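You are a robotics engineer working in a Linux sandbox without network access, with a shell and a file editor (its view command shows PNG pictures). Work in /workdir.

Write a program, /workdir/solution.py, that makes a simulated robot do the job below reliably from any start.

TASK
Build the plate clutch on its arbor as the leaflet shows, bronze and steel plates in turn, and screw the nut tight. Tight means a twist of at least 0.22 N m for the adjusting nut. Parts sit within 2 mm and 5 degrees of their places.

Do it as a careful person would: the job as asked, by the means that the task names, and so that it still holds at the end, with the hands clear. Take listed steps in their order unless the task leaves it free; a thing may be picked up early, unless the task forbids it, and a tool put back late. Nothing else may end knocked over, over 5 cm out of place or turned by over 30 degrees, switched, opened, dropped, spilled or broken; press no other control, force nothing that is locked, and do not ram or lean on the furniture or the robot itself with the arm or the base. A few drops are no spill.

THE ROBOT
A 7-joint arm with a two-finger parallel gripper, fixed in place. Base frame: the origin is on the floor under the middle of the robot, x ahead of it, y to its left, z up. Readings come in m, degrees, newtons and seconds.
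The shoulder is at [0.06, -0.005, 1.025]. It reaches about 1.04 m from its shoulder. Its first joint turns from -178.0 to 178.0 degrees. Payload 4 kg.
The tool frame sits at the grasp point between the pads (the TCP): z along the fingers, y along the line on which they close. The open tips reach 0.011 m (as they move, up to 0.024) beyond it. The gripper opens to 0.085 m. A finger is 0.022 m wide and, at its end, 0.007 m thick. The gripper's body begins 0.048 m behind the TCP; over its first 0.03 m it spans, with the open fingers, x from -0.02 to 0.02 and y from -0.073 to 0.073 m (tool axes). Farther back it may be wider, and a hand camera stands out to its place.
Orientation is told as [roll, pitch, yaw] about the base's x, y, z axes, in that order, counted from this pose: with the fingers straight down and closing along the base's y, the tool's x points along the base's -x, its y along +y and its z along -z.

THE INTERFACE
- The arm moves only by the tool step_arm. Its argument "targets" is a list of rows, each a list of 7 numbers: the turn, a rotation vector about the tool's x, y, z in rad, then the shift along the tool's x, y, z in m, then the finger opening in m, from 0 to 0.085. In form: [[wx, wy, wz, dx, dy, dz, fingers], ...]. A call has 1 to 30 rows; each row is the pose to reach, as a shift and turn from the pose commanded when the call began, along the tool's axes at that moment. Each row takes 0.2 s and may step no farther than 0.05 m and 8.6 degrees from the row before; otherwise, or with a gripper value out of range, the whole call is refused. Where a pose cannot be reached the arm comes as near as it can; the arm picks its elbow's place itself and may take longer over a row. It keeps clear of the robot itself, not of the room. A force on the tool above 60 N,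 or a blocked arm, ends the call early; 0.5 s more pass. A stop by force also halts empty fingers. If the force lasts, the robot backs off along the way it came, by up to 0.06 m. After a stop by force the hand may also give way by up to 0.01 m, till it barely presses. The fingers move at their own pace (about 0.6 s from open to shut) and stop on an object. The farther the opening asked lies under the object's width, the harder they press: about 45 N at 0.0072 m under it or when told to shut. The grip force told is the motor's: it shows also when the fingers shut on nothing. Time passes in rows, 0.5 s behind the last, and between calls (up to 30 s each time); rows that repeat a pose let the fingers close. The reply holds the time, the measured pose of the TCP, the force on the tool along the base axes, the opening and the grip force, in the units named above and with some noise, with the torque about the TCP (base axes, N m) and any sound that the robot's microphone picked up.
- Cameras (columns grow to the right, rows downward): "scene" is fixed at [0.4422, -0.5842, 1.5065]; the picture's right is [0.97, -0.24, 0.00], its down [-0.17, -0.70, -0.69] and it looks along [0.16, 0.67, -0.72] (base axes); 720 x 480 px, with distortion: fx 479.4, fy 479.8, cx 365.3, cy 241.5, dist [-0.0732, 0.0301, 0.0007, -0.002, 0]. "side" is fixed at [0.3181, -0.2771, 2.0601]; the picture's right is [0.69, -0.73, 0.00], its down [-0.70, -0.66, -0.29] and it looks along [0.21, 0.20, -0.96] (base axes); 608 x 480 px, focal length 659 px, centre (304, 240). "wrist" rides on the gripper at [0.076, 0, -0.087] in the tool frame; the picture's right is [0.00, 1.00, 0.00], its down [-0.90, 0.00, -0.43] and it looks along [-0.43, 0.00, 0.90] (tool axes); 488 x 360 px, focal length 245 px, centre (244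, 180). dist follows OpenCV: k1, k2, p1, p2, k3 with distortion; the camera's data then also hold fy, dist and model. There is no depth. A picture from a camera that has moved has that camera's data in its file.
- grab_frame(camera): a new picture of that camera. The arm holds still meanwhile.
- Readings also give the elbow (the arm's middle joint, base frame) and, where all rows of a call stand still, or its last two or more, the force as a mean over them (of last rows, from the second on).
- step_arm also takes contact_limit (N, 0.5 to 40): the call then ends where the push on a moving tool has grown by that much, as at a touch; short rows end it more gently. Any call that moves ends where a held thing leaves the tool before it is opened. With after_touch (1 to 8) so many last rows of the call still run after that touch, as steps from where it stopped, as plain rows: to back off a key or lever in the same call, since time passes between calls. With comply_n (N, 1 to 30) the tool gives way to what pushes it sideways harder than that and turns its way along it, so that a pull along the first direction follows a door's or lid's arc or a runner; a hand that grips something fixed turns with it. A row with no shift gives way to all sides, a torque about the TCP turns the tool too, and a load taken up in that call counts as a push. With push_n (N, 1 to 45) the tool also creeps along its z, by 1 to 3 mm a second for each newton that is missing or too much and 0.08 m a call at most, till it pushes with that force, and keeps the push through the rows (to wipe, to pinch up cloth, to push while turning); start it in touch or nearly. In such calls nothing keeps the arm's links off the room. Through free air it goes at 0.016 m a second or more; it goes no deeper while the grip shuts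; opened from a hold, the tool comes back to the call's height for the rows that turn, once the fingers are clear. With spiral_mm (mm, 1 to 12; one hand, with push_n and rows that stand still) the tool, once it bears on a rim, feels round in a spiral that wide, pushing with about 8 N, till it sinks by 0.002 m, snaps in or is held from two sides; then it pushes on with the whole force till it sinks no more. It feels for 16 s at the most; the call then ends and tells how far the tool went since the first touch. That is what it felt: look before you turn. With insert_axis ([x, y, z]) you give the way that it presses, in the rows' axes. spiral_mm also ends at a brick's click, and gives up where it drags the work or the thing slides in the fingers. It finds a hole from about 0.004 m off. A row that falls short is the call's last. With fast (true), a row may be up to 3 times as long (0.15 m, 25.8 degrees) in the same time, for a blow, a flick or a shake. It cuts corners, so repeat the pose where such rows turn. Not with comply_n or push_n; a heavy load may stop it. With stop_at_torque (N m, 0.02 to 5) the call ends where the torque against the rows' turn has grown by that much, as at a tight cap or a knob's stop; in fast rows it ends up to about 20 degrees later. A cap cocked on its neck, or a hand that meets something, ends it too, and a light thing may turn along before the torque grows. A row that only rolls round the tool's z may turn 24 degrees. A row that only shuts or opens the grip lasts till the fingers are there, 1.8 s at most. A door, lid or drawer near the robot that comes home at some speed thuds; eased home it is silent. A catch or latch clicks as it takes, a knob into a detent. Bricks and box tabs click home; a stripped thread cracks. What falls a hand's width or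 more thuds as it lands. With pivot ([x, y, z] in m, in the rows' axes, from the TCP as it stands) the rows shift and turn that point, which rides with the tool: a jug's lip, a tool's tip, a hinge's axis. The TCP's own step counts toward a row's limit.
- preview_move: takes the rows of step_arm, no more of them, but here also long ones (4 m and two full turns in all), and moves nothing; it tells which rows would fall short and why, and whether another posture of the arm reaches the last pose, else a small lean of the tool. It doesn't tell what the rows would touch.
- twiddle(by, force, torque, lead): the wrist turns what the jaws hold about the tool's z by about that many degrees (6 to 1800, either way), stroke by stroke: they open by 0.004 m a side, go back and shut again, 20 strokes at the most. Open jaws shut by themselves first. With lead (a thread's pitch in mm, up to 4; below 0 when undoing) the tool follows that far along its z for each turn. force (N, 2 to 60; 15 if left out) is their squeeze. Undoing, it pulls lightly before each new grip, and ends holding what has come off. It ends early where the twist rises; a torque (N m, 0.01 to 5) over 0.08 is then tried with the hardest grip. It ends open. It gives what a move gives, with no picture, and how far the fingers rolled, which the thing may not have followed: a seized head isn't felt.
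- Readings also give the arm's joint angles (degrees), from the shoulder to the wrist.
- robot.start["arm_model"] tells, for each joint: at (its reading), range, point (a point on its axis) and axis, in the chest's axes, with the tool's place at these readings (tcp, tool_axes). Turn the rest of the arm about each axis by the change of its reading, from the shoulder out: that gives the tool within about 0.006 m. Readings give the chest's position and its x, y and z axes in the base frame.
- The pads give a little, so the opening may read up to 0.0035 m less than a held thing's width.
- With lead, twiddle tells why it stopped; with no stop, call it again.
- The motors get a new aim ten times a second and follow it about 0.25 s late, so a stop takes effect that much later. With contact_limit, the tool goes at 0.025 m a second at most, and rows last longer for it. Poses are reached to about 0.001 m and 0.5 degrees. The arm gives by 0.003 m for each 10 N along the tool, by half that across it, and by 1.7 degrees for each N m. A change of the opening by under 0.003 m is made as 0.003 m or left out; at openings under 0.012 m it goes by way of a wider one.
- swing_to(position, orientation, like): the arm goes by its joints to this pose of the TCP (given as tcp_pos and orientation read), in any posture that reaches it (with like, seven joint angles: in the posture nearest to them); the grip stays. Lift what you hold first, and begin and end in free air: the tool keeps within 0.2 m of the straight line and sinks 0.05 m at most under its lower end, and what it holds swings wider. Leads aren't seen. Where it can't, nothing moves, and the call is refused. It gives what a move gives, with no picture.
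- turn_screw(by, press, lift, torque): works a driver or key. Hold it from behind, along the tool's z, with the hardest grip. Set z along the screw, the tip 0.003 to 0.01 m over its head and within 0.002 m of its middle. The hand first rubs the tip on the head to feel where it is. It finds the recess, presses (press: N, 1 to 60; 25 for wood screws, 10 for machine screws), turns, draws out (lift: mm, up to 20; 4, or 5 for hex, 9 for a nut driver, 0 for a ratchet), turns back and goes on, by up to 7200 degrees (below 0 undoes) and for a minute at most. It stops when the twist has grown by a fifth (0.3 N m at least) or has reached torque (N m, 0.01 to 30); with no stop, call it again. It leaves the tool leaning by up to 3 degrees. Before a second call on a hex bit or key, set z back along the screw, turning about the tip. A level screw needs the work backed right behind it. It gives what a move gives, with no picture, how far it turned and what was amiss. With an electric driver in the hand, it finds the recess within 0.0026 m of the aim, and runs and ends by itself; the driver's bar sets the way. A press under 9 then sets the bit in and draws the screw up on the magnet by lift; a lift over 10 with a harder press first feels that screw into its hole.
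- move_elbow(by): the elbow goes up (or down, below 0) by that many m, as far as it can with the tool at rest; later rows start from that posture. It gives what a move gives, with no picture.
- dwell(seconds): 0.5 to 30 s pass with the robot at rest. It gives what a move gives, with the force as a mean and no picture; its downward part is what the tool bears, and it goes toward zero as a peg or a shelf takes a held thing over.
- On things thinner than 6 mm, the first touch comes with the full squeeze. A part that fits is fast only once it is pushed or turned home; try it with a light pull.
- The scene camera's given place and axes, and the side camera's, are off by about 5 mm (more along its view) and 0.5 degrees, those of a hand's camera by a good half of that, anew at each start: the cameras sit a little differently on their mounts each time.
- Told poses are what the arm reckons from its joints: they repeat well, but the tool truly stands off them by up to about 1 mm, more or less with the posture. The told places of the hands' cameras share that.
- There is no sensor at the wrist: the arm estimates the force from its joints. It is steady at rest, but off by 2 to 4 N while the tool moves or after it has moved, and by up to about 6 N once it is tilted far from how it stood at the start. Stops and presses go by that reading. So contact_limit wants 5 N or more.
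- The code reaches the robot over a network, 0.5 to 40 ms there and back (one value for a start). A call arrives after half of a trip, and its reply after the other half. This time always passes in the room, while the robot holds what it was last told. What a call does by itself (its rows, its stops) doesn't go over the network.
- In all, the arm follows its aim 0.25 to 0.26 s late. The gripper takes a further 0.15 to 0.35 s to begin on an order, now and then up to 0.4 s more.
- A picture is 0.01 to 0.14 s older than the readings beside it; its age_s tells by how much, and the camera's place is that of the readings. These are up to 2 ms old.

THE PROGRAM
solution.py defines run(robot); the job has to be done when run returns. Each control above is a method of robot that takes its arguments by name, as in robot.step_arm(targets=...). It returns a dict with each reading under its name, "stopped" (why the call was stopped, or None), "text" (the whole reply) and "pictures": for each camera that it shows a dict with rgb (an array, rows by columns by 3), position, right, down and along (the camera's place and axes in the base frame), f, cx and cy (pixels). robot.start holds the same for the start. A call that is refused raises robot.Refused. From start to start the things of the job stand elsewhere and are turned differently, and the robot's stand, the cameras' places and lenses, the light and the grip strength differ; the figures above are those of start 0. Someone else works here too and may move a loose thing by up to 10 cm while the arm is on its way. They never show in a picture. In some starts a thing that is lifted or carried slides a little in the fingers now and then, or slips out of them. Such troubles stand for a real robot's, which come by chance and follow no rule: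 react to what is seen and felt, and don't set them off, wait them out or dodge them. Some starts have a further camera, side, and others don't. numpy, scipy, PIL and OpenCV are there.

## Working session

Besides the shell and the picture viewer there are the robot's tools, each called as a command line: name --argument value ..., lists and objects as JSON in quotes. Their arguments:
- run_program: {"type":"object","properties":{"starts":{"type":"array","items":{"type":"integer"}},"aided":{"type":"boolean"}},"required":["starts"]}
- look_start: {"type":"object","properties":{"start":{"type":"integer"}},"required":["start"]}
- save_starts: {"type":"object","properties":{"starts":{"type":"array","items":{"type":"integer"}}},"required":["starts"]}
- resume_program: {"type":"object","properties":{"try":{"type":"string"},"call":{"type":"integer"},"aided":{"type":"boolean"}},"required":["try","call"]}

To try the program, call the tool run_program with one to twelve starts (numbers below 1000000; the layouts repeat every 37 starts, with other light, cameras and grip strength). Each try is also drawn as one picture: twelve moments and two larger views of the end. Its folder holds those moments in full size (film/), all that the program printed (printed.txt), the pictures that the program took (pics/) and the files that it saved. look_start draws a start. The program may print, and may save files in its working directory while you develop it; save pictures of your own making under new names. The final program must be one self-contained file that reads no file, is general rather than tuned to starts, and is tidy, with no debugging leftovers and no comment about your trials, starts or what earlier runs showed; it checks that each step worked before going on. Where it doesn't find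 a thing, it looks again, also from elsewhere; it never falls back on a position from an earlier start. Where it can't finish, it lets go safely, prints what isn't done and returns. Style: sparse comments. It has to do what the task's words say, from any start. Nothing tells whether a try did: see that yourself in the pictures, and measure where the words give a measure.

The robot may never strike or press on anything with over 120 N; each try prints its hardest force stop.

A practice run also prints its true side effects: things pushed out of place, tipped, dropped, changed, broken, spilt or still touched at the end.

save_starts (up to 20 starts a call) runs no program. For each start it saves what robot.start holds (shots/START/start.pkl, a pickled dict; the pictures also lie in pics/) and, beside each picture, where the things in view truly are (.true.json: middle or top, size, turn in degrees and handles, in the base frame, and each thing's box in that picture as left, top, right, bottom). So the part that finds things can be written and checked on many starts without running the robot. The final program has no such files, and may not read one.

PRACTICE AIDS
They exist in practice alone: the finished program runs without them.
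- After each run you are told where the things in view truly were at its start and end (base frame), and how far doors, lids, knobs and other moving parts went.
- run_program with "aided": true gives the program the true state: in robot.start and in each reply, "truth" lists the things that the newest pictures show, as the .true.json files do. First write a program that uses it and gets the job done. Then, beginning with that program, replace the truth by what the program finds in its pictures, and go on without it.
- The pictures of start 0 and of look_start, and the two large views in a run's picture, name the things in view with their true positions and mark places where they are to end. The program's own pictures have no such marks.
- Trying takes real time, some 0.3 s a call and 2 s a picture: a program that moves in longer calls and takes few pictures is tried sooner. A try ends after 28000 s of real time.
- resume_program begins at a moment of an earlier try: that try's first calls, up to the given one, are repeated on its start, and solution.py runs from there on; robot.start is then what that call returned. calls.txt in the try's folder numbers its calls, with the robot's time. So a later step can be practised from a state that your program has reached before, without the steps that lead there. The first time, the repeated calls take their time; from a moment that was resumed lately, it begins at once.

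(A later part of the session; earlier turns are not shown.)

```bash
cd /workdir && cat tail_log.py; echo ------; cat inj.py; echo ------; cat mk.sh ed.py; echo -----; cat dev.py; echo ----; cat mkr.py; echo; cat lg.py; cat sh.py; ls runs | tail -30
```

```text
_run = run
def run(robot):
    import pickle, traceback, time
    log = open('log.txt', 'w'); pics = []; calls = []; T = [None]
    TN = {'clutch washer':WASHER,'clutch drum':DRUM,'clutch hub':HUB,'bronze clutch plate':BRONZE,'steel clutch plate':STEEL,'pressure plate':PRESSURE,'thrust collar':COLLAR,'adjusting nut':NUT}
    def L(*a): print(*a, file=log, flush=True)
    def r1(v): return np.round(np.array(v, float), 1).tolist()
    def lk(self):
        r = self.robot.grab_frame(camera='wrist'); p = dict(r['pictures']['wrist']); T[0] = r.get('truth')
        pics.append(dict(pictures={'wrist': p}, truth=r.get('truth'), state={k: self.reply[k] for k in ('tcp_pos', 'orientation', 'opening', 'clock')}))
        return View(p, self.mount, [self.tool(s) for s in hand_solids(self.reply['opening'])])
    Arm.look = lk
    def err(part, pose):
        c = pose((0, 0, part.height / 2)); best = None
        for t in T[0] or []:
            if TN.get(t['name']) is {UPTURNED_NUT: NUT, NUT_ON_EDGE: NUT, TOPPLED_HUB: HUB}.get(part, part):
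                d = c - t['centre']
                if best is None or np.linalg.norm(d) < np.linalg.norm(best[0]): best = d, t
        if best is None: return ''
        return 'err %s yaw %.1f tilt %.1f/%s' % (r1(best[0] * 1000), wrap(pose.yaw - best[1]['yaw'] + 90, part.period) if part.period else 0, pose.tilt, best[1].get('tilt'))
    def st(arm):
        r = arm.reply
        return 't%.0f p%s h%.0f l%.0f F%s o%.1f' % (r['clock'], r1(np.array(r['tcp_pos']) * 1000), heading_of(arm.tool.R), arm.tool.tilt, r1(r['ft_force']), r['opening'] * 1000)
    def patch(cls, name, after):
        f = getattr(cls, name)
        def g(self, *a, **k):
            try: out = f(self, *a, **k)
            except Mishap as m:
                L('  MISHAP in', name, m, st(self.arm if cls is Job else self)); raise
            calls.append((name, len(pics))); after(self, out, *a, **k); return out
        setattr(cls, name, g)
    J = []
    patch(Job, 'survey', lambda j, o, *a: (J.append(j), L('survey', len(pics), j.table, r1(j.arbor.p * 1000), round(j.arbor.yaw, 1), [(s.kind.name[:3], round(float(s.score), 2)) for s in j.parts])))
    patch(Job, 'pick', lambda j, o, *a: L(o.kind.name, '#%d' % (len(pics) - 1), 'score %.2f' % o.score, 'grip', j.arm.reply['gripper_force'], st(j.arm)))
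    def cg(j, o, hold):
        pics[-1]['hold'] = (o.kind.name, hold.pose.p, hold.pose.R)
        L('  grip #%d score %.2f' % (len(pics) - 1, o.score), 'KEPT' if o is hold else '', 'moved', r1((o.pose.p - hold.pose.p) * 1000), r1(np.degrees(rotation_vector(o.pose.R @ hold.pose.R.T))), err(o.kind, j.arm.tool @ o.pose))
    patch(Job, 'check_grip', cg)
    patch(Job, 'lower', lambda j, o, hold, seat, tw: L('  lower', o, 'h %.1f seat %.0f' % (j.height_of(hold) * 1000, seat * 1000), st(j.arm)))
    patch(Arm, 'feel_around', lambda a, o: L('  SPIRAL', a.reply['stopped'], st(a)))
    patch(Job, 'set_aside', lambda j, o, h: L('  ASIDE', r1(o.pose.p * 1000)))
    patch(Job, 'set_down', lambda j, o, h: L('    down', o.kind.name, st(j.arm)))
    patch(Job, 'examine', lambda j, o, p, n: L('  EXAMINE #%d' % (len(pics) - 1), p.name, o and (round(o.score, 2), r1(o.pose.p * 1000), err(p, o.pose))))
    def ins(j, o, p, s, f):
        pics[-1]['inspect'] = (p.name, s)
        L('  inspect #%d' % (len(pics) - 1), o and (round(float(o.score), 2), r1((o.pose.p - j.arbor.raised(s).p) * 1000), round(float(wrap(o.pose.yaw, p.period or 1)), 1), err(p, o.pose)))
    patch(Job, 'inspect', ins)
    tk = Arm.take
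    def take(self, r):
        o = tk(self, r)
        if 'fingers rolled' in r: L('  twiddle', r['fingers rolled'], r['stopped'], st(self))
        return o
    Arm.take = take
    patch(Job, 'swivel', lambda j, o, a: L('      by swivel', j.arm.reply['stopped'], st(j.arm)))
    patch(Job, 'start_nut', lambda j, o, a: o or L('  START FAILED', st(j.arm)))
    def nutyaw(j):
        r = j.robot.grab_frame(camera='scene') if T[0] else {}
        return [t['yaw'] for t in r.get('truth') or [] if t['name'] == 'adjusting nut']
    patch(Job, 'press_and_turn', lambda j, o: L('  press h %.1f twist %.2fx%d' % (o[0] * 1000, np.mean(o[1] or [0]), len(o[1])), 'yaw', nutyaw(j), st(j.arm)))
    patch(Job, 'idle_twist', lambda j, o: L('  idle %.2f' % o, nutyaw(j)))
    patch(Job, 'press_by', lambda j, o, *k: L('      by', o and o[:40], r1((j.arm.goal.p - j.arm.tool.p) * 1000), j.arm.reply['moment'][2], st(j.arm)))
    patch(Arm, 'sink', lambda a, o, t: L('    sink', bool(o), r1((a.tool.p - t.p) * 1000), r1(np.degrees(rotation_vector(a.tool.R @ t.R.T)))))
    ins0 = Job.install
    def install(self, part, seat):
        L('INSTALL', part.name); return ins0(self, part, seat)
    Job.install = install
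    fo = Arm.follow
    STD = ('clock', 'tcp_pos', 'orientation', 'ft_force', 'mean force', 'moment', 'opening', 'gripper_force', 'joint', 'elbow', 'chest', 'stopped', 'truth')
    def follow(self, poses, **k):
        o = fo(self, poses, **k)
        if o: L('    stop:', o[:70], st(self))
        for line in self.reply['text'].splitlines():
            if line.strip() and not line.startswith(STD): L('    text:', line[:150])
        return o
    Arm.follow = follow
    try: _run(robot)
    except Exception: L(traceback.format_exc()); raise
    finally:
        pickle.dump(dict(pics=pics, calls=calls, mount=J[0].arm.mount if J else None, arbor=(J[0].arbor.p, J[0].arbor.R) if J else None), open('log.pkl', 'wb'))
------

_travel = Job.travel
def travel(self, target, hold=None, **k):
    if not hasattr(self, 'rng'):
        self.rng = np.random.default_rng(int(abs(self.arbor.p).sum() * 1e7)); self.tried = set()
    if hold is not None and self.done not in self.tried and apart(target.p, self.arbor.p) < .03:
        self.tried.add(self.done)
        if self.rng.random() < .4:
            r, a = .04 * self.rng.random() ** 2, self.rng.random() * 6.28
            t = Pose(target.p + (r * np.cos(a), r * np.sin(a), 0), target.R @ turn('z', self.rng.normal() * 3))
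            _travel(self, t, hold, **k); self.arm.grip(hold.kind.width + .012); self.arm.grip(0.0)
            raise Mishap('test drop %.0f mm' % (r * 1000))
    return _travel(self, target, hold, **k)
Job.travel = travel
def sn(self, hold): raise Trouble('test ends')
Job.start_nut = sn
------
#!/bin/bash
cd /workdir; cat src/[a-y]_*.py $1 > solution.py
def sub(p,old,new,n=1):
    p='/workdir/src/'+p; s=open(p).read(); assert old in s,(p,old); open(p,'w').write(s.replace(old,new,n))
def between(p,a,b,new):
    p='/workdir/src/'+p; s=open(p).read(); i=s.index(a); j=s.index(b,i+1) if b else len(s); open(p,'w').write(s[:i]+new+s[j:])
-----
import pickle,glob,sys,os
for f in sorted(glob.glob('/workdir/src/[a-y]_*.py')): exec(compile(open(f).read(),f,'exec'))
def ori(o): return Rotation.from_euler('xyz',o,degrees=True).as_matrix()@np.diag([-1.,1,-1])
def loadv(f,mount):
    d=pickle.load(open(f,'rb')); st=d['state']; tool=Pose(np.array(st['tcp_pos']),ori(st['orientation']))
    hand=[tool(s) for s in hand_solids(st['opening'])] if 'hand_solids' in globals() else []
    v=View(d['pictures']['wrist'],mount,hand); v.tool=tool; v.truth=d.get('truth'); v.state=st
    return v
def overlay(v,items,sc=4,half=70,centre=None,mask=False):
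    c=np.round(v.project(items[0][1].p if centre is None else centre)).astype(int)
    M=np.float32([[-sc,0,sc*(c[0]+half)],[0,-sc,sc*(c[1]+half)]])
    rgb=v.rgb[...,::-1].copy()
    if mask: rgb[...,2]+=60*(1-v.clear)
    im=cv2.warpAffine(np.clip(rgb,0,255).astype(np.uint8),M,(2*half*sc,2*half*sc),flags=cv2.INTER_CUBIC)
    for sh,pose in items:
        _,uv,n=v.trace(sh,pose)
        for q in uv@M[:,:2].T+M[:,2]: cv2.circle(im,(int(round(q[0])),int(round(q[1]))),1,(255,0,255),-1)
    return im
def sheet(ims,cols,out):
    ims=list(ims)
    while len(ims)%cols: ims.append(ims[0]*0)
    cv2.imwrite(out,np.vstack([np.hstack(ims[i:i+cols]) for i in range(0,len(ims),cols)]))
def label(im,t): cv2.putText(im,t,(3,14),0,0.5,(0,255,255),1); return im
def arbor_truth(s):
    import json
    for f in glob.glob(f'/workdir/shots/{s%37}/pics/*.true.json'):
        d=json.load(open(f)); d=d if isinstance(d,list) else d.get('things',list(d.values())[0])
        for t in d:
            if t['name']=='clutch washer': return np.round((np.array(t['centre'][:2])+[0.137,-0.27])/0.005)*0.005
np.set_printoptions(suppress=True,linewidth=200,precision=2)
KN={'washer':WASHER,'drum':DRUM,'hub':HUB,'b':BRONZE,'s':STEEL,'press':PRESSURE,'collar':COLLAR,'nut':NUT}
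TN={'clutch washer':WASHER,'clutch drum':DRUM,'clutch hub':HUB,'bronze clutch plate':BRONZE,'steel clutch plate':STEEL,'pressure plate':PRESSURE,'thrust collar':COLLAR,'adjusting nut':NUT}
NAMES='washer drum hub b0 s1 b2 s3 b4 s5 b6 press collar nut'.split()
def kn(n): return KN.get(n) or KN[n[0]]
def tpose(t): return level(*t['centre'][:2],t['foot_top_z'][0],t['yaw']-90)
def calib(s):
    m=np.zeros(6); V=[loadv(f'/workdir/runs/010_start{s}/cal{i}.pkl',m) for i in range(4)]; P=level(*arbor_truth(s),0.74)
    ms=[.003]*3+[.008]*3
    P=refine(V,ARBOR,P,[.002,.002,.0001,0,0,.01],ms,(8,7,6,5,4,3,3,2,2,1.5,1.5,1.5))
    return m,P
def cals(): return pickle.load(open('/workdir/cal.pkl','rb'))
def mkview(d,mount):
    st=d['state']; tool=Pose(np.array(st['tcp_pos']),ori(st['orientation']))
    v=View(d['pictures']['wrist'],mount,[tool(s) for s in hand_solids(st['opening'])]); v.tool=tool; v.truth=d.get('truth'); v.state=st
    return v
def raw(v): return np.ascontiguousarray(v.rgb[::-1,::-1,::-1]).astype(np.uint8)
def alltruth(pics):
    T={}
    for p in pics:
        for t in p['truth'] or []: T[(t['name'],round(t['centre'][0],2),round(t['centre'][1],2))]=t
    return list(T.values())
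KINDS={k.name:k for k,_ in STACK}
def loadrun(r):
    d=pickle.load(open(f'/workdir/runs/{r}/log.pkl','rb')); return d
def truthof(v,part,near):
    T=[t for t in v.truth or [] if TN.get(t['name']) is part]
    return min(T,key=lambda t:np.linalg.norm(np.array(t['centre'])-near),default=None)
----
import sys,pickle,subprocess
run,done,last=sys.argv[1],int(sys.argv[2]),int(sys.argv[3]); extra=open(sys.argv[4]).read() if len(sys.argv)>4 else ''
d=pickle.load(open(f'runs/{run}/log.pkl','rb'))
t=open('tail_log.py').read()+f'''
def find_arbor(self):
    self.arm.mount[:] = {d['mount'].tolist()}
    self.arbor = Pose(np.array({d['arbor'][0].tolist()}), np.array({d['arbor'][1].tolist()})); self.table = self.arbor.p[2]
    self.pegs = [self.arbor.p + (x, y, PEG_SEAT) for x, y in [(-.137,.27),(-.045,.29),(-.045,.198),(.047,.29),(.047,.198),(-.045,-.2),(-.045,-.285),(.045,-.2),(.045,-.285)]]
    self.done = {done}
Job.find_arbor = find_arbor
_inst = Job.install
def inst(self, part, seat):
    if self.done > {last}: raise Trouble('test ends')
    return _inst(self, part, seat)
Job.install = inst
'''+extra
open('tail_r.py','w').write(t); subprocess.run(['./mk.sh','tail_r.py'])

import sys,re,glob
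import numpy as np
sinks=[]
for d in sorted(glob.glob(f'/workdir/runs/{sys.argv[1]}_start*')):
    print('==',d.split('/')[-1]); cur=''; press=[]; tw=[]; grip=''
    for l in open(d+'/log.txt'):
        l=l.rstrip()
        if l.startswith('INSTALL'): cur=l[8:14]; continue
        if l.startswith('      by'): continue
        if l.startswith('  idle'): press.append(l.strip()); continue
        if l.startswith('    sink'):
            v=[float(x) for x in re.findall(r'-?\d+\.\d+',l)]; sinks.append(v)
            if 'False' in l and max(map(abs,v[:2]))<1.3 or cur=='adjust': continue
        if not l.startswith(' ') and ' grip ' in l:
            grip=l.split(' grip ')[1].split()[0]
            if float(l.split('score ')[1][:4])<.5: print(l[:110])
            continue
        if l.startswith('  press'): press.append('%s/%s/%s'%(l.split()[2],l.split()[4],l.split()[6])); continue
        if l.startswith('  twiddle'): tw.append(l.split()[1]+('' if 'None' in l else '!' if 'torque asked' in l else '?'+l[10:70])); continue
        if l.startswith('survey'):
            if l.count('(')!=13 or ' 12 ' not in l[:11]: print(l[:50],l.count('('))
            continue
        if 'changed by as much' in l or 'left the tool' in l and cur=='adjust' and tw: continue
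        if l.startswith('  grip'):
            v=[float(x) for x in re.findall(r'-?\d+\.\d+',l)]
            if 'KEPT' not in l and v[0]>.5 and max(map(abs,v[1:4]))<3 and max(map(abs,v[4:6]))<4 and (len(v)<10 or max(map(abs,v[7:9]))<1.6 and abs(v[9])<2.6): continue
        if l.startswith('  inspect') and 'None' not in l and float(l.split('(')[1][:4].rstrip(', '))>.43: continue
        if l.startswith('  lower True'):
            h,s=float(l.split()[3]),float(l.split()[5])
            if h<s+6: continue
        print(cur,re.sub(r'np.float64|stopped in |; the comm.*? t(?=\d)',' ',l.strip())[:150])
    print('grip',grip,'twiddle',*tw,'press',*press)

S=np.array(sinks); print('sink sd',S[abs(S[:,2])<1.5].std(0).round(2),'mean',S[abs(S[:,2])<1.5].mean(0).round(2))
exec(open('dev.py').read())
d=loadrun(sys.argv[1]); ims=[]
for i in sys.argv[2:]:
    v=mkview(d['pics'][int(i)],d['mount']); ims.append(label(raw(v),i))
sheet(ims,min(3,len(ims)),'v/a.png')
030_start25
030_start26
030_start27
030_start28
030_start29
030_start30
031_start25
032_start29
033_start25
034_start31
034_start32
034_start33
034_start34
034_start35
034_start36
034_start37
034_start38
034_start39
034_start40
034_start41
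034_start42
035_start41
036_start41
037_start41
038_start43
038_start44
038_start45
038_start46
038_start47
038_start48
```

```bash
cd /workdir && python3 lg.py 038 | cut -c1-190
```

```text
== 038_start43
drum EXAMINE #18 drum ( (0.59), [724.9, -91.1, 766.1], 'err [-0.1, -1.1, 0.6] yaw 0.2 tilt 0.0/0')
steel  EXAMINE #31 steel plate None
steel  inspect #31 None
survey 38 0.7395 [724.9, -91.2, 739.5] -0.0 [('ste 10
steel  EXAMINE #39 steel plate ( (0.9), [521.2, -72.0, 739.5], 'err [0.2, -1.0, -0.5] yaw 0.1 tilt 0.0/0')
bronze EXAMINE #51 bronze plate ( (0.59), [725.0, -90.1, 799.5], 'err [0.2, -0.5, -0.6] yaw 0.3 tilt 11.7/13')
bronze text: heard: thud
bronze MISHAP in pick it is no longer where it was seen t378 p[725.4, -91.1, 860.6] h86 l0 F[-0.6, -1.1, -0.9] o84.9
bronze EXAMINE #55 bronze plate None
bronze inspect #55 None
survey 62 0.7395 [724.9, -91.2, 739.5] -0.0 [('ste 8
bronze EXAMINE #63 bronze plate ( (0.77), [771.8, 199.5, 758.5], 'err [-0.2, -0.5, -0.5] yaw 0.1 tilt 0.0/0')
bronze SPIRAL  row 3: it sank and bears again, or is held from two sides 437 p[724.1, -89.7, 808.2] h0 l9 F[-0.9, 0.2, 0.7] o57.5
steel  grip #68 score 0.79  moved [-0.4, 1.1, 0.0] [0.0, 0.0, 0.3] err [0.1, -1.6, -0.8] yaw -0.4 tilt 0.2/0
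survey 76 0.7395 [724.9, -91.2, 739.5] -0.0 [('thr 6
survey 82 0.7395 [724.9, -91.2, 739.5] -0.0 [('thr 5
survey 88 0.7395 [724.9, -91.2, 739.5] -0.0 [('thr 4
grip 23.2 twiddle press
== 038_start44
washer EXAMINE #15 washer None
washer inspect #15 None
survey 22 0.7393000000000001 [624.9, 60.0, 739.3]  13
washer EXAMINE #23 washer ( (0.91), [555.7, 78.5, 739.3], 'err [-0.3, 0.5, -0.7] yaw 0.0 tilt 0.0/0')
drum EXAMINE #30 drum None
drum inspect #30 None
survey 37 0.7393000000000001 [624.9, 60.0, 739.3]  12
drum EXAMINE #38 drum ( (0.59), [757.6, 94.0, 739.3], 'err [-0.4, -0.0, -0.2] yaw -0.6 tilt 0.0/0')
hub down hub t248 p[533.5, 162.3, 776.5] h0 l39 F[1.2, -1.5, 0.4] o22.1
hub ASIDE [540.9, 162.0, 739.3]
hub EXAMINE #46 hub ( (0.45), [604.0, 65.1, 779.5], 'err [-2.6, -5.6, 0.0] yaw 5.0 tilt 25.1/0')
hub MISHAP in pick it is no longer where it was seen t282 p[606.0, 72.5, 862.6] h-60 l0 F[0.5, 0.1, -0.4] o84.7
hub EXAMINE #50 hub ( (0.48), [603.2, 65.9, 778.6], 'err [-3.2, -5.1, -0.8] yaw 6.3 tilt 24.0/0')
hub MISHAP in pick it is no longer where it was seen t291 p[604.8, 73.3, 863.7] h-59 l6 F[1.3, 0.4, 0.3] o84.7
hub EXAMINE #54 hub ( (0.36), [604.0, 64.3, 780.5], 'err [-2.6, -5.8, 0.8] yaw 5.1 tilt 27.2/0')
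hub inspect #54 (0.36, [-20.9, 4.3, 3.2], 0.1, 'err [-2.6, -5.8, 0.8] yaw 5.1 tilt 27.2/0')
hub MISHAP in pick it is no longer where it was seen t300 p[606.1, 72.4, 862.6] h-60 l0 F[1.6, 0.5, 0.7] o84.7
hub EXAMINE #58 hub ( (0.4), [604.0, 64.5, 780.4], 'err [-2.7, -5.8, 0.7] yaw 4.9 tilt 26.5/0')
hub inspect #58 (0.4, [-20.9, 4.5, 3.1], -0.1, 'err [-2.7, -5.8, 0.7] yaw 4.9 tilt 26.5/0')
hub MISHAP in pick it is no longer where it was seen t308 p[605.0, 71.6, 862.1] h-60 l0 F[-0.4, 0.4, -0.7] o84.7
hub EXAMINE #62 hub ( (0.47), [604.2, 64.6, 780.3], 'err [-2.5, -5.9, 0.8] yaw 4.2 tilt 25.5/0')
hub MISHAP in pick it is no longer where it was seen t319 p[605.9, 72.1, 862.0] h-61 l0 F[0.1, -0.5, 0.7] o84.7
hub EXAMINE #66 hub ( (0.46), [603.9, 65.4, 779.8], 'err [-2.7, -5.4, 0.3] yaw 4.3 tilt 24.8/0')
hub MISHAP in pick it is no longer where it was seen t329 p[605.9, 70.2, 862.7] h-61 l0 F[0.9, 0.6, -0.5] o84.7
hub EXAMINE #70 hub ( (0.42), [603.8, 64.5, 780.1], 'err [-2.7, -5.8, 0.4] yaw 4.4 tilt 26.5/0')
hub inspect #70 (0.42, [-21.1, 4.5, 2.8], -0.6, 'err [-2.7, -5.8, 0.4] yaw 4.4 tilt 26.5/0')
hub MISHAP in pick it is no longer where it was seen t339 p[605.5, 71.9, 862.7] h-61 l0 F[0.3, 0.8, 2.1] o84.7
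hub EXAMINE #74 hub ( (0.37), [604.2, 64.2, 781.2], 'err [-2.3, -5.7, 1.4] yaw 4.9 tilt 28.1/0')
hub inspect #74 (0.37, [-20.7, 4.2, 3.9], -0.1, 'err [-2.3, -5.7, 1.4] yaw 4.9 tilt 28.1/0')
hub MISHAP in pick it is no longer where it was seen t347 p[605.8, 71.1, 862.2] h-60 l0 F[2.5, -0.2, 1.2] o84.7
hub EXAMINE #78 hub ( (0.36), [604.5, 63.1, 781.2], 'err [-2.4, -6.3, 1.1] yaw 5.2 tilt 29.5/0')
hub inspect #78 (0.36, [-20.4, 3.2, 3.9], 0.2, 'err [-2.4, -6.3, 1.1] yaw 5.2 tilt 29.5/0')
grip 22.0 twiddle press
== 038_start45
drum stop:  row 3: the held thing left the tool 93 p[760.3, -48.7, 779.6] h-57 l0 F[0.0, -0.5, -1.0] o39.5
drum MISHAP in pick it slipped out of the fingers t93 p[760.3, -48.7, 779.6] h-57 l0 F[0.0, -0.5, -1.0] o39.5
survey 22 0.7381000000000001 [725.6, -140.0, 738.1 12
drum EXAMINE #23 drum ( (0.62), [761.5, -46.8, 738.1], 'err [0.5, 0.2, -1.4] yaw -0.2 tilt 0.0/0')
steel  grip #34 score 0.77  moved [0.9, 0.5, -0.0] [-0.0, -0.1, -1.1] err [1.3, 0.7, -2.7] yaw 1.1 tilt 0.4/1
bronze EXAMINE #39 bronze plate ( (0.7), [725.6, -132.7, 808.1], 'err [1.6, 0.3, -2.9] yaw -0.1 tilt 0.0/2')
bronze stop:  row 2: the held thing left the tool 280 p[725.5, -139.4, 853.0] h-0 l1 F[0.9, -1.1, 0.8] o25.2
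bronze sink True [0.4, 0.4, 20.2] [-0.1, -0.2, 0.0]
bronze MISHAP in lower it slipped out of the fingers t280 p[725.5, -139.4, 853.0] h-0 l1 F[0.9, -1.1, 0.8] o25.2
bronze EXAMINE #44 bronze plate None
bronze inspect #44 None
survey 51 0.7381000000000001 [725.6, -140.0, 738.1 11
bronze EXAMINE #52 bronze plate ( (0.77), [806.5, -85.5, 738.1], 'err [0.5, 0.5, -1.9] yaw -0.3 tilt 0.0/180')
bronze MISHAP in pick the fingers met something on the way down t323 p[801.4, -87.6, 772.4] h22 l27 F[0.6, 1.8, 2.0] o73.9
survey 60 0.7381000000000001 [725.6, -140.0, 738.1 11
bronze EXAMINE #61 bronze plate ( (0.76), [807.0, -85.0, 738.1], 'err [1.0, 1.0, -1.9] yaw -0.4 tilt 0.0/180')
bronze MISHAP in pick the fingers met something on the way down t360 p[801.2, -87.1, 771.4] h22 l27 F[-0.8, 2.0, 1.1] o73.9
survey 69 0.7381000000000001 [725.6, -140.0, 738.1 11
bronze EXAMINE #70 bronze plate ( (0.82), [806.6, -85.4, 738.1], 'err [0.6, 0.6, -1.9] yaw -0.4 tilt 0.0/180')
bronze MISHAP in pick the fingers met something on the way down t394 p[800.3, -86.3, 768.8] h22 l27 F[-1.4, 3.2, -1.2] o73.9
survey 78 0.7381000000000001 [725.6, -140.0, 738.1 11
bronze EXAMINE #79 bronze plate ( (0.82), [806.3, -85.4, 738.1], 'err [0.3, 0.6, -1.9] yaw -0.5 tilt 0.0/180')
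bronze MISHAP in pick the fingers met something on the way down t430 p[800.9, -86.6, 771.6] h23 l26 F[1.2, 2.9, 1.6] o73.9
survey 87 0.7381000000000001 [725.6, -140.0, 738.1 11
bronze EXAMINE #88 bronze plate ( (0.8), [806.7, -85.4, 738.1], 'err [0.7, 0.6, -1.9] yaw -0.5 tilt 0.0/180')
bronze MISHAP in pick the fingers met something on the way down t465 p[799.1, -86.6, 766.5] h22 l27 F[-1.4, 4.3, 0.3] o73.9
survey 96 0.7381000000000001 [725.6, -140.0, 738.1 11
bronze EXAMINE #97 bronze plate ( (0.82), [806.5, -85.5, 738.1], 'err [0.5, 0.5, -1.9] yaw -0.5 tilt 0.0/180')
bronze MISHAP in pick the fingers missed it t509 p[807.1, -82.5, 768.3] h-67 l18 F[-0.9, -0.3, 11.2] o0.0
survey 105 0.7381000000000001 [725.6, -140.0, 738. 11
bronze EXAMINE #106 bronze plate ( (0.83), [820.0, -83.4, 738.1], 'err [-0.0, 0.6, -1.9] yaw -0.4 tilt 0.0/180')
bronze SPIRAL None t578 p[719.0, -131.3, 834.2] h-0 l27 F[-3.3, -0.5, 8.1] o56.8
bronze lower False h 71.5 seat 46 t579 p[719.1, -130.5, 834.5] h0 l27 F[0.1, 0.7, 0.6] o56.8
bronze SPIRAL None t605 p[722.4, -136.0, 834.5] h-1 l27 F[-3.1, 0.4, 8.2] o56.8
bronze lower False h 71.7 seat 46 t606 p[721.7, -135.8, 834.8] h-1 l27 F[-2.0, 0.4, 1.2] o56.8
bronze SPIRAL  row 3: the held thing left the tool 624 p[716.7, -145.8, 836.0] h2 l28 F[0.3, -1.2, -0.2] o23.2
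bronze lower False h 72.9 seat 46 t626 p[716.6, -145.8, 836.0] h2 l28 F[0.1, -0.7, 0.3] o23.2
bronze stop:  row 3: the arm was blocked (hand on something outside); the t628 p[715.7, -139.5, 840.2] h1 l26 F[2.6, 0.4, 0.0] o9.5
bronze text: stops so far: 1
bronze text: stops so far: 1
bronze text: stops so far: 1
bronze text: stops so far: 1
bronze text: stops so far: 1
bronze text: stops so far: 1
bronze text: stops so far: 1
bronze text: stops so far: 1
bronze EXAMINE #113 bronze plate ( (0.73), [727.9, -133.4, 808.2], 'err [0.9, 0.6, -2.8] yaw 0.5 tilt 0.0/178')
bronze text: stops so far: 1
bronze text: stops so far: 1
bronze text: stops so far: 1
bronze text: stops so far: 1
bronze text: stops so far: 1
bronze text: stops so far: 1
bronze text: stops so far: 1
bronze text: stops so far: 1
bronze text: stops so far: 1
bronze text: stops so far: 1
bronze text: stops so far: 1
bronze text: stops so far: 1
bronze text: stops so far: 1
bronze text: stops so far: 1
bronze grip #115 score 0.67  moved [0.3, -0.0, -0.0] [0.1, -0.1, 0.1] err [1.1, 0.7, -2.7] yaw 0.1 tilt 0.1/178
bronze text: stops so far: 1
bronze text: stops so far: 1
bronze text: stops so far: 1
bronze text: stops so far: 1
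bronze text: stops so far: 1
bronze text: stops so far: 1
bronze text: stops so far: 1
bronze text: stops so far: 1
bronze SPIRAL None t676 p[722.3, -142.0, 828.7] h-0 l0 F[-3.7, 1.1, 8.3] o58.0
bronze text: stops so far: 1
bronze lower False h 69.3 seat 46 t677 p[722.5, -142.2, 828.7] h-1 l0 F[-0.2, 0.5, 0.5] o58.0
bronze text: stops so far: 1
bronze text: stops so far: 1
bronze grip #116 score 0.61  moved [-1.0, 0.3, -0.1] [0.0, -0.2, 0.7] err [-0.5, 0.1, -3.4] yaw 0.2 tilt 0.3/178
bronze text: stops so far: 1
bronze text: stops so far: 1
bronze text: stops so far: 1
bronze text: stops so far: 1
bronze text: stops so far: 1
bronze text: stops so far: 1
bronze text: stops so far: 1
bronze text: stops so far: 1
bronze SPIRAL None t696 p[719.2, -145.5, 829.2] h-0 l1 F[2.8, 1.9, 7.3] o58.0
bronze text: stops so far: 1
bronze lower False h 69.9 seat 46 t698 p[719.3, -145.4, 829.2] h-0 l1 F[-0.8, -0.9, 1.9] o58.0
bronze text: stops so far: 1
bronze text: stops so far: 1
bronze grip #117 score 0.63  moved [-0.1, -0.0, -0.0] [0.0, -0.2, 0.2] err [-0.4, 0.9, -2.6] yaw 0.5 tilt 0.2/179
bronze text: stops so far: 1
bronze text: stops so far: 1
bronze text: stops so far: 1
bronze text: stops so far: 1
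bronze text: stops so far: 1
bronze text: stops so far: 1
bronze text: stops so far: 1
bronze text: stops so far: 1
bronze SPIRAL None t724 p[722.2, -144.6, 829.2] h3 l1 F[-0.8, -2.8, 6.8] o58.0
bronze text: stops so far: 1
bronze lower False h 69.3 seat 46 t725 p[721.6, -143.0, 828.5] h3 l1 F[-1.2, -1.3, 0.1] o58.0
bronze text: stops so far: 1
bronze text: stops so far: 1
bronze grip #118 score 0.55  moved [-0.6, 0.2, -0.1] [0.0, -0.2, 0.4] err [-0.3, 0.8, -3.5] yaw 0.8 tilt 0.7/177
bronze text: stops so far: 1
bronze text: stops so far: 1
bronze text: stops so far: 1
bronze text: stops so far: 1
bronze text: stops so far: 1
bronze text: stops so far: 1
bronze text: stops so far: 1
bronze text: stops so far: 1
bronze SPIRAL  row 3: it sank and bears again, or is held from two sides 745 p[724.9, -138.1, 803.5] h-2 l1 F[-1.7, -2.0, 0.6] o58.0
bronze text: stops so far: 1
bronze text: stops so far: 1
bronze text: stops so far: 1
steel  text: stops so far: 1
steel  text: stops so far: 1
steel  text: stops so far: 1
steel  text: stops so far: 1
steel  text: stops so far: 1
steel  text: stops so far: 1
steel  text: stops so far: 1
steel  text: stops so far: 1
steel  text: stops so far: 1
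steel  text: stops so far: 1
steel  text: stops so far: 1
steel  text: stops so far: 1
steel  text: stops so far: 1
steel  text: stops so far: 1
steel  text: stops so far: 1
steel  text: stops so far: 1
steel  text: stops so far: 1
steel  text: stops so far: 1
steel  text: stops so far: 1
steel  text: stops so far: 1
steel  text: stops so far: 1
steel  text: stops so far: 1
steel  SPIRAL  row 3: it sank and bears again, or is held from two sides 782 p[724.4, -139.2, 812.1] h-2 l9 F[-1.6, 0.3, 1.4] o45.1
steel  text: stops so far: 1
steel  text: stops so far: 1
steel  text: stops so far: 1
bronze text: stops so far: 1
bronze text: stops so far: 1
bronze text: stops so far: 1
bronze text: stops so far: 1
bronze text: stops so far: 1
bronze text: stops so far: 1
bronze text: stops so far: 1
bronze text: stops so far: 1
bronze text: stops so far: 1
bronze text: stops so far: 1
bronze text: stops so far: 1
bronze text: stops so far: 1
bronze text: stops so far: 1
bronze text: stops so far: 1
bronze text: stops so far: 1
bronze text: stops so far: 1
bronze text: stops so far: 1
bronze text: stops so far: 1
bronze text: stops so far: 1
bronze text: stops so far: 1
bronze text: stops so far: 1
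bronze text: stops so far: 1
bronze text: stops so far: 1
bronze text: stops so far: 1
bronze text: stops so far: 1
steel  text: stops so far: 1
steel  text: stops so far: 1
steel  text: stops so far: 1
steel  text: stops so far: 1
steel  text: stops so far: 1
steel  text: stops so far: 1
steel  text: stops so far: 1
steel  text: stops so far: 1
steel  text: stops so far: 1
steel  text: stops so far: 1
steel  text: stops so far: 1
steel  text: stops so far: 1
steel  text: stops so far: 1
steel  text: stops so far: 1
steel  text: stops so far: 1
steel  text: stops so far: 1
steel  text: stops so far: 1
steel  text: stops so far: 1
steel  text: stops so far: 1
steel  text: stops so far: 1
steel  SPIRAL  row 3: it sank and bears again, or is held from two sides 850 p[724.8, -139.6, 820.7] h-1 l14 F[-2.0, -0.2, -0.1] o45.1
steel  text: stops so far: 1
steel  text: stops so far: 1
steel  text: stops so far: 1
bronze text: stops so far: 1
bronze text: stops so far: 1
bronze text: stops so far: 1
bronze text: stops so far: 1
bronze text: stops so far: 1
bronze text: stops so far: 1
bronze text: stops so far: 1
bronze text: stops so far: 1
bronze text: stops so far: 1
bronze text: stops so far: 1
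bronze text: stops so far: 1
bronze text: stops so far: 1
bronze text: stops so far: 1
bronze text: stops so far: 1
bronze text: stops so far: 1
bronze text: stops so far: 1
bronze text: stops so far: 1
bronze text: stops so far: 1
bronze text: stops so far: 1
bronze text: stops so far: 1
bronze text: stops so far: 1
bronze text: stops so far: 1
bronze text: stops so far: 1
pressu text: stops so far: 1
pressu text: stops so far: 1
pressu text: stops so far: 1
pressu text: stops so far: 1
pressu text: stops so far: 1
pressu text: stops so far: 1
pressu text: stops so far: 1
pressu text: stops so far: 1
pressu text: stops so far: 1
pressu text: stops so far: 1
pressu text: stops so far: 1
pressu text: stops so far: 1
pressu text: stops so far: 1
pressu text: stops so far: 1
pressu text: stops so far: 1
pressu text: stops so far: 1
pressu text: stops so far: 1
pressu text: stops so far: 1
pressu text: stops so far: 1
pressu text: stops so far: 1
pressu text: stops so far: 1
pressu text: stops so far: 1
pressu text: stops so far: 1
pressu text: stops so far: 1
pressu text: stops so far: 1
thrust text: stops so far: 1
thrust text: stops so far: 1
thrust text: stops so far: 1
thrust text: stops so far: 1
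thrust text: stops so far: 1
thrust text: stops so far: 1
thrust text: stops so far: 1
thrust text: stops so far: 1
thrust text: stops so far: 1
thrust text: stops so far: 1
thrust text: stops so far: 1
thrust text: stops so far: 1
thrust text: stops so far: 1
thrust text: stops so far: 1
thrust text: stops so far: 1
thrust text: stops so far: 1
thrust text: stops so far: 1
thrust text: stops so far: 1
thrust text: stops so far: 1
thrust text: stops so far: 1
thrust text: stops so far: 1
thrust text: stops so far: 1
thrust text: stops so far: 1
thrust text: stops so far: 1
thrust text: stops so far: 1
adjust text: stops so far: 1
adjust text: stops so far: 1
adjust text: stops so far: 1
adjust text: stops so far: 1
adjust text: stops so far: 1
adjust text: stops so far: 1
adjust text: stops so far: 1
adjust text: stops so far: 1
adjust text: stops so far: 1
adjust text: stops so far: 1
adjust text: stops so far: 1
adjust text: stops so far: 1
adjust text: stops so far: 1
adjust text: stops so far: 1
adjust text: stops so far: 1
adjust text: stops so far: 1
adjust text: stops so far: 1
adjust text: stops so far: 1
adjust text: stops so far: 1
grip 42.1 twiddle press
== 038_start46
washer SPIRAL  row 3: it sank and bears again, or is held from two sides 73 p[675.8, -40.1, 784.8] h0 l0 F[0.9, -0.6, 1.0] o37.7
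hub SPIRAL None t155 p[676.5, -40.3, 815.0] h1 l0 F[-2.7, -0.1, 6.7] o21.8
pressu stop:  row 4: the held thing left the tool 388 p[642.6, -124.8, 862.7] h-90 l0 F[-0.5, -0.9, 1.0] o34.4
pressu MISHAP in pick it slipped out of the fingers t388 p[642.6, -124.8, 862.7] h-90 l0 F[-0.5, -0.9, 1.0] o34.4
survey 49 0.7392000000000001 [676.3, -40.5, 739.2] 7
pressu EXAMINE #50 pressure plate ( (0.72), [638.2, -126.9, 739.2], 'err [1.2, -0.9, -0.3] yaw 0.4 tilt 0.0/0')
pressu EXAMINE #54 pressure plate ( (0.68), [670.9, -40.3, 809.1], 'err [0.9, -0.3, -1.4] yaw -0.0 tilt 0.0/2')
pressu grip #56 score 0.70  moved [0.8, 0.5, -2.1] [-0.0, -0.2, 0.2] err [1.9, -1.2, 0.8] yaw -0.1 tilt 0.2/2
adjust EXAMINE #64 adjusting nut ( (0.67), [676.2, -39.9, 826.9], 'err [1.2, 0.1, -1.6] yaw 0.0 tilt 0.0/0')
adjust stop:  row 5: the held thing left the tool 551 p[675.1, -41.0, 873.8] h-12 l0 F[-0.6, -0.9, 0.5] o19.6
adjust Traceback (most recent call last):
adjust File "solution.py", line 1392, in run
adjust try: _run(robot)
adjust ~~~~^^^^^^^
adjust File "solution.py", line 1310, in run
adjust job.build()
adjust ~~~~~~~~~^^
adjust File "solution.py", line 1299, in build
adjust self.tighten(seat * MM)
adjust ~~~~~~~~~~~~^^^^^^^^^^^
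adjust File "solution.py", line 1285, in tighten
adjust self.run_down(min(height, STUD_TOP))
adjust ~~~~~~~~~~~~~^^^^^^^^^^^^^^^^^^^^^^^
adjust File "solution.py", line 1226, in run_down
adjust z = self.grip_height + height
adjust ~~~~~~~~~~~~~~~~~^~~~~~~~
adjust TypeError: unsupported operand type(s) for +: 'NoneType' and 'float'
adjust 
grip 43.7 twiddle press idle 0.04 [-16.0] 88.6/0.05x7/[-48.0]
== 038_start47
washer EXAMINE #15 washer None
washer inspect #15 None
survey 22 0.7393000000000001 [573.7, -139.8, 739.3 13
washer EXAMINE #23 washer ( (0.89), [599.4, -273.9, 739.3], 'err [-1.6, 1.1, -0.7] yaw 0.0 tilt 0.0/0')
hub EXAMINE #33 hub None
hub inspect #33 None
survey 40 0.7393000000000001 [573.7, -139.8, 739.3 11
hub EXAMINE #41 hub ( (0.6), [558.0, -157.3, 777.8], 'err [-1.0, 0.7, -0.2] yaw -1.2 tilt 0.0/0')
hub MISHAP in pick it is no longer where it was seen t211 p[558.5, -157.2, 862.5] h51 l0 F[-0.5, 1.4, -1.6] o85.3
hub EXAMINE #45 hub ( (0.4), [556.4, -145.3, 778.1], 'err [-2.1, 6.6, -1.2] yaw -5.7 tilt 22.5/0')
hub inspect #45 (0.4, [-17.3, -5.4, 0.8], -13.7, 'err [-2.1, 6.6, -1.2] yaw -5.7 tilt 22.5/0')
hub MISHAP in pick it is no longer where it was seen t220 p[557.8, -151.5, 862.5] h46 l0 F[-1.0, 1.9, -0.6] o85.3
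hub EXAMINE #49 hub ( (0.39), [556.7, -144.8, 777.1], 'err [-2.0, 7.0, -2.2] yaw -6.8 tilt 22.9/0')
hub inspect #49 (0.39, [-17.0, -5.0, -0.2], -14.8, 'err [-2.0, 7.0, -2.2] yaw -6.8 tilt 22.9/0')
hub MISHAP in pick it is no longer where it was seen t228 p[557.5, -151.4, 862.6] h45 l0 F[-0.2, 0.8, -2.4] o85.3
hub EXAMINE #53 hub ( (0.33), [556.2, -144.5, 777.0], 'err [-2.4, 7.0, -2.4] yaw -6.7 tilt 23.9/0')
hub inspect #53 (0.33, [-17.5, -4.7, -0.3], -14.7, 'err [-2.4, 7.0, -2.4] yaw -6.7 tilt 23.9/0')
hub MISHAP in pick it is no longer where it was seen t235 p[557.6, -151.3, 862.5] h46 l0 F[-0.7, 1.5, -2.9] o85.3
hub EXAMINE #57 hub ( (0.38), [556.4, -144.6, 777.7], 'err [-2.1, 7.1, -1.6] yaw -7.5 tilt 23.3/0')
hub inspect #57 (0.38, [-17.3, -4.8, 0.4], -15.5, 'err [-2.1, 7.1, -1.6] yaw -7.5 tilt 23.3/0')
hub MISHAP in pick it is no longer where it was seen t244 p[558.2, -151.3, 862.6] h45 l0 F[0.0, 0.4, 0.4] o85.3
hub EXAMINE #61 hub None
hub inspect #61 None
survey 68 0.7393000000000001 [573.7, -139.8, 739.3 11
hub EXAMINE #69 hub ( (0.56), [558.3, -157.4, 776.3], 'err [-0.7, 0.6, -1.7] yaw -0.6 tilt 0.0/0')
hub MISHAP in pick it is no longer where it was seen t275 p[559.6, -157.1, 862.0] h51 l0 F[0.6, 1.1, -0.7] o85.3
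hub EXAMINE #73 hub ( (0.38), [556.2, -144.7, 776.6], 'err [-2.3, 7.0, -2.6] yaw -7.3 tilt 23.1/0')
hub inspect #73 (0.38, [-17.5, -4.9, -0.7], -15.3, 'err [-2.3, 7.0, -2.6] yaw -7.3 tilt 23.1/0')
hub MISHAP in pick it is no longer where it was seen t283 p[557.5, -151.0, 861.6] h45 l0 F[0.4, 2.3, -2.2] o85.3
hub EXAMINE #77 hub ( (0.37), [556.2, -144.4, 777.7], 'err [-2.3, 7.2, -1.6] yaw -7.2 tilt 23.7/0')
hub inspect #77 (0.37, [-17.5, -4.6, 0.4], -15.2, 'err [-2.3, 7.2, -1.6] yaw -7.2 tilt 23.7/0')
hub MISHAP in pick it is no longer where it was seen t290 p[557.5, -151.1, 861.7] h45 l0 F[2.1, 1.1, -1.4] o85.3
hub EXAMINE #81 hub ( (0.33), [556.4, -144.2, 777.4], 'err [-2.2, 7.3, -2.0] yaw -6.7 tilt 24.2/0')
hub inspect #81 (0.33, [-17.3, -4.3, 0.1], -14.7, 'err [-2.2, 7.3, -2.0] yaw -6.7 tilt 24.2/0')
hub MISHAP in pick it is no longer where it was seen t298 p[558.4, -151.2, 862.4] h45 l0 F[1.8, 4.1, -2.1] o85.3
hub EXAMINE #85 hub ( (0.38), [556.5, -144.9, 777.5], 'err [-2.0, 6.9, -1.8] yaw -6.7 tilt 23.1/0')
hub inspect #85 (0.38, [-17.2, -5.0, 0.2], -14.7, 'err [-2.0, 6.9, -1.8] yaw -6.7 tilt 23.1/0')
grip 30.9 twiddle press
== 038_start48
grip  twiddle press
sink sd [0.37 0.38 0.45 0.14 0.16 0.18] mean [-0.01 -0.   -0.25  0.01  0.   -0.02]
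```

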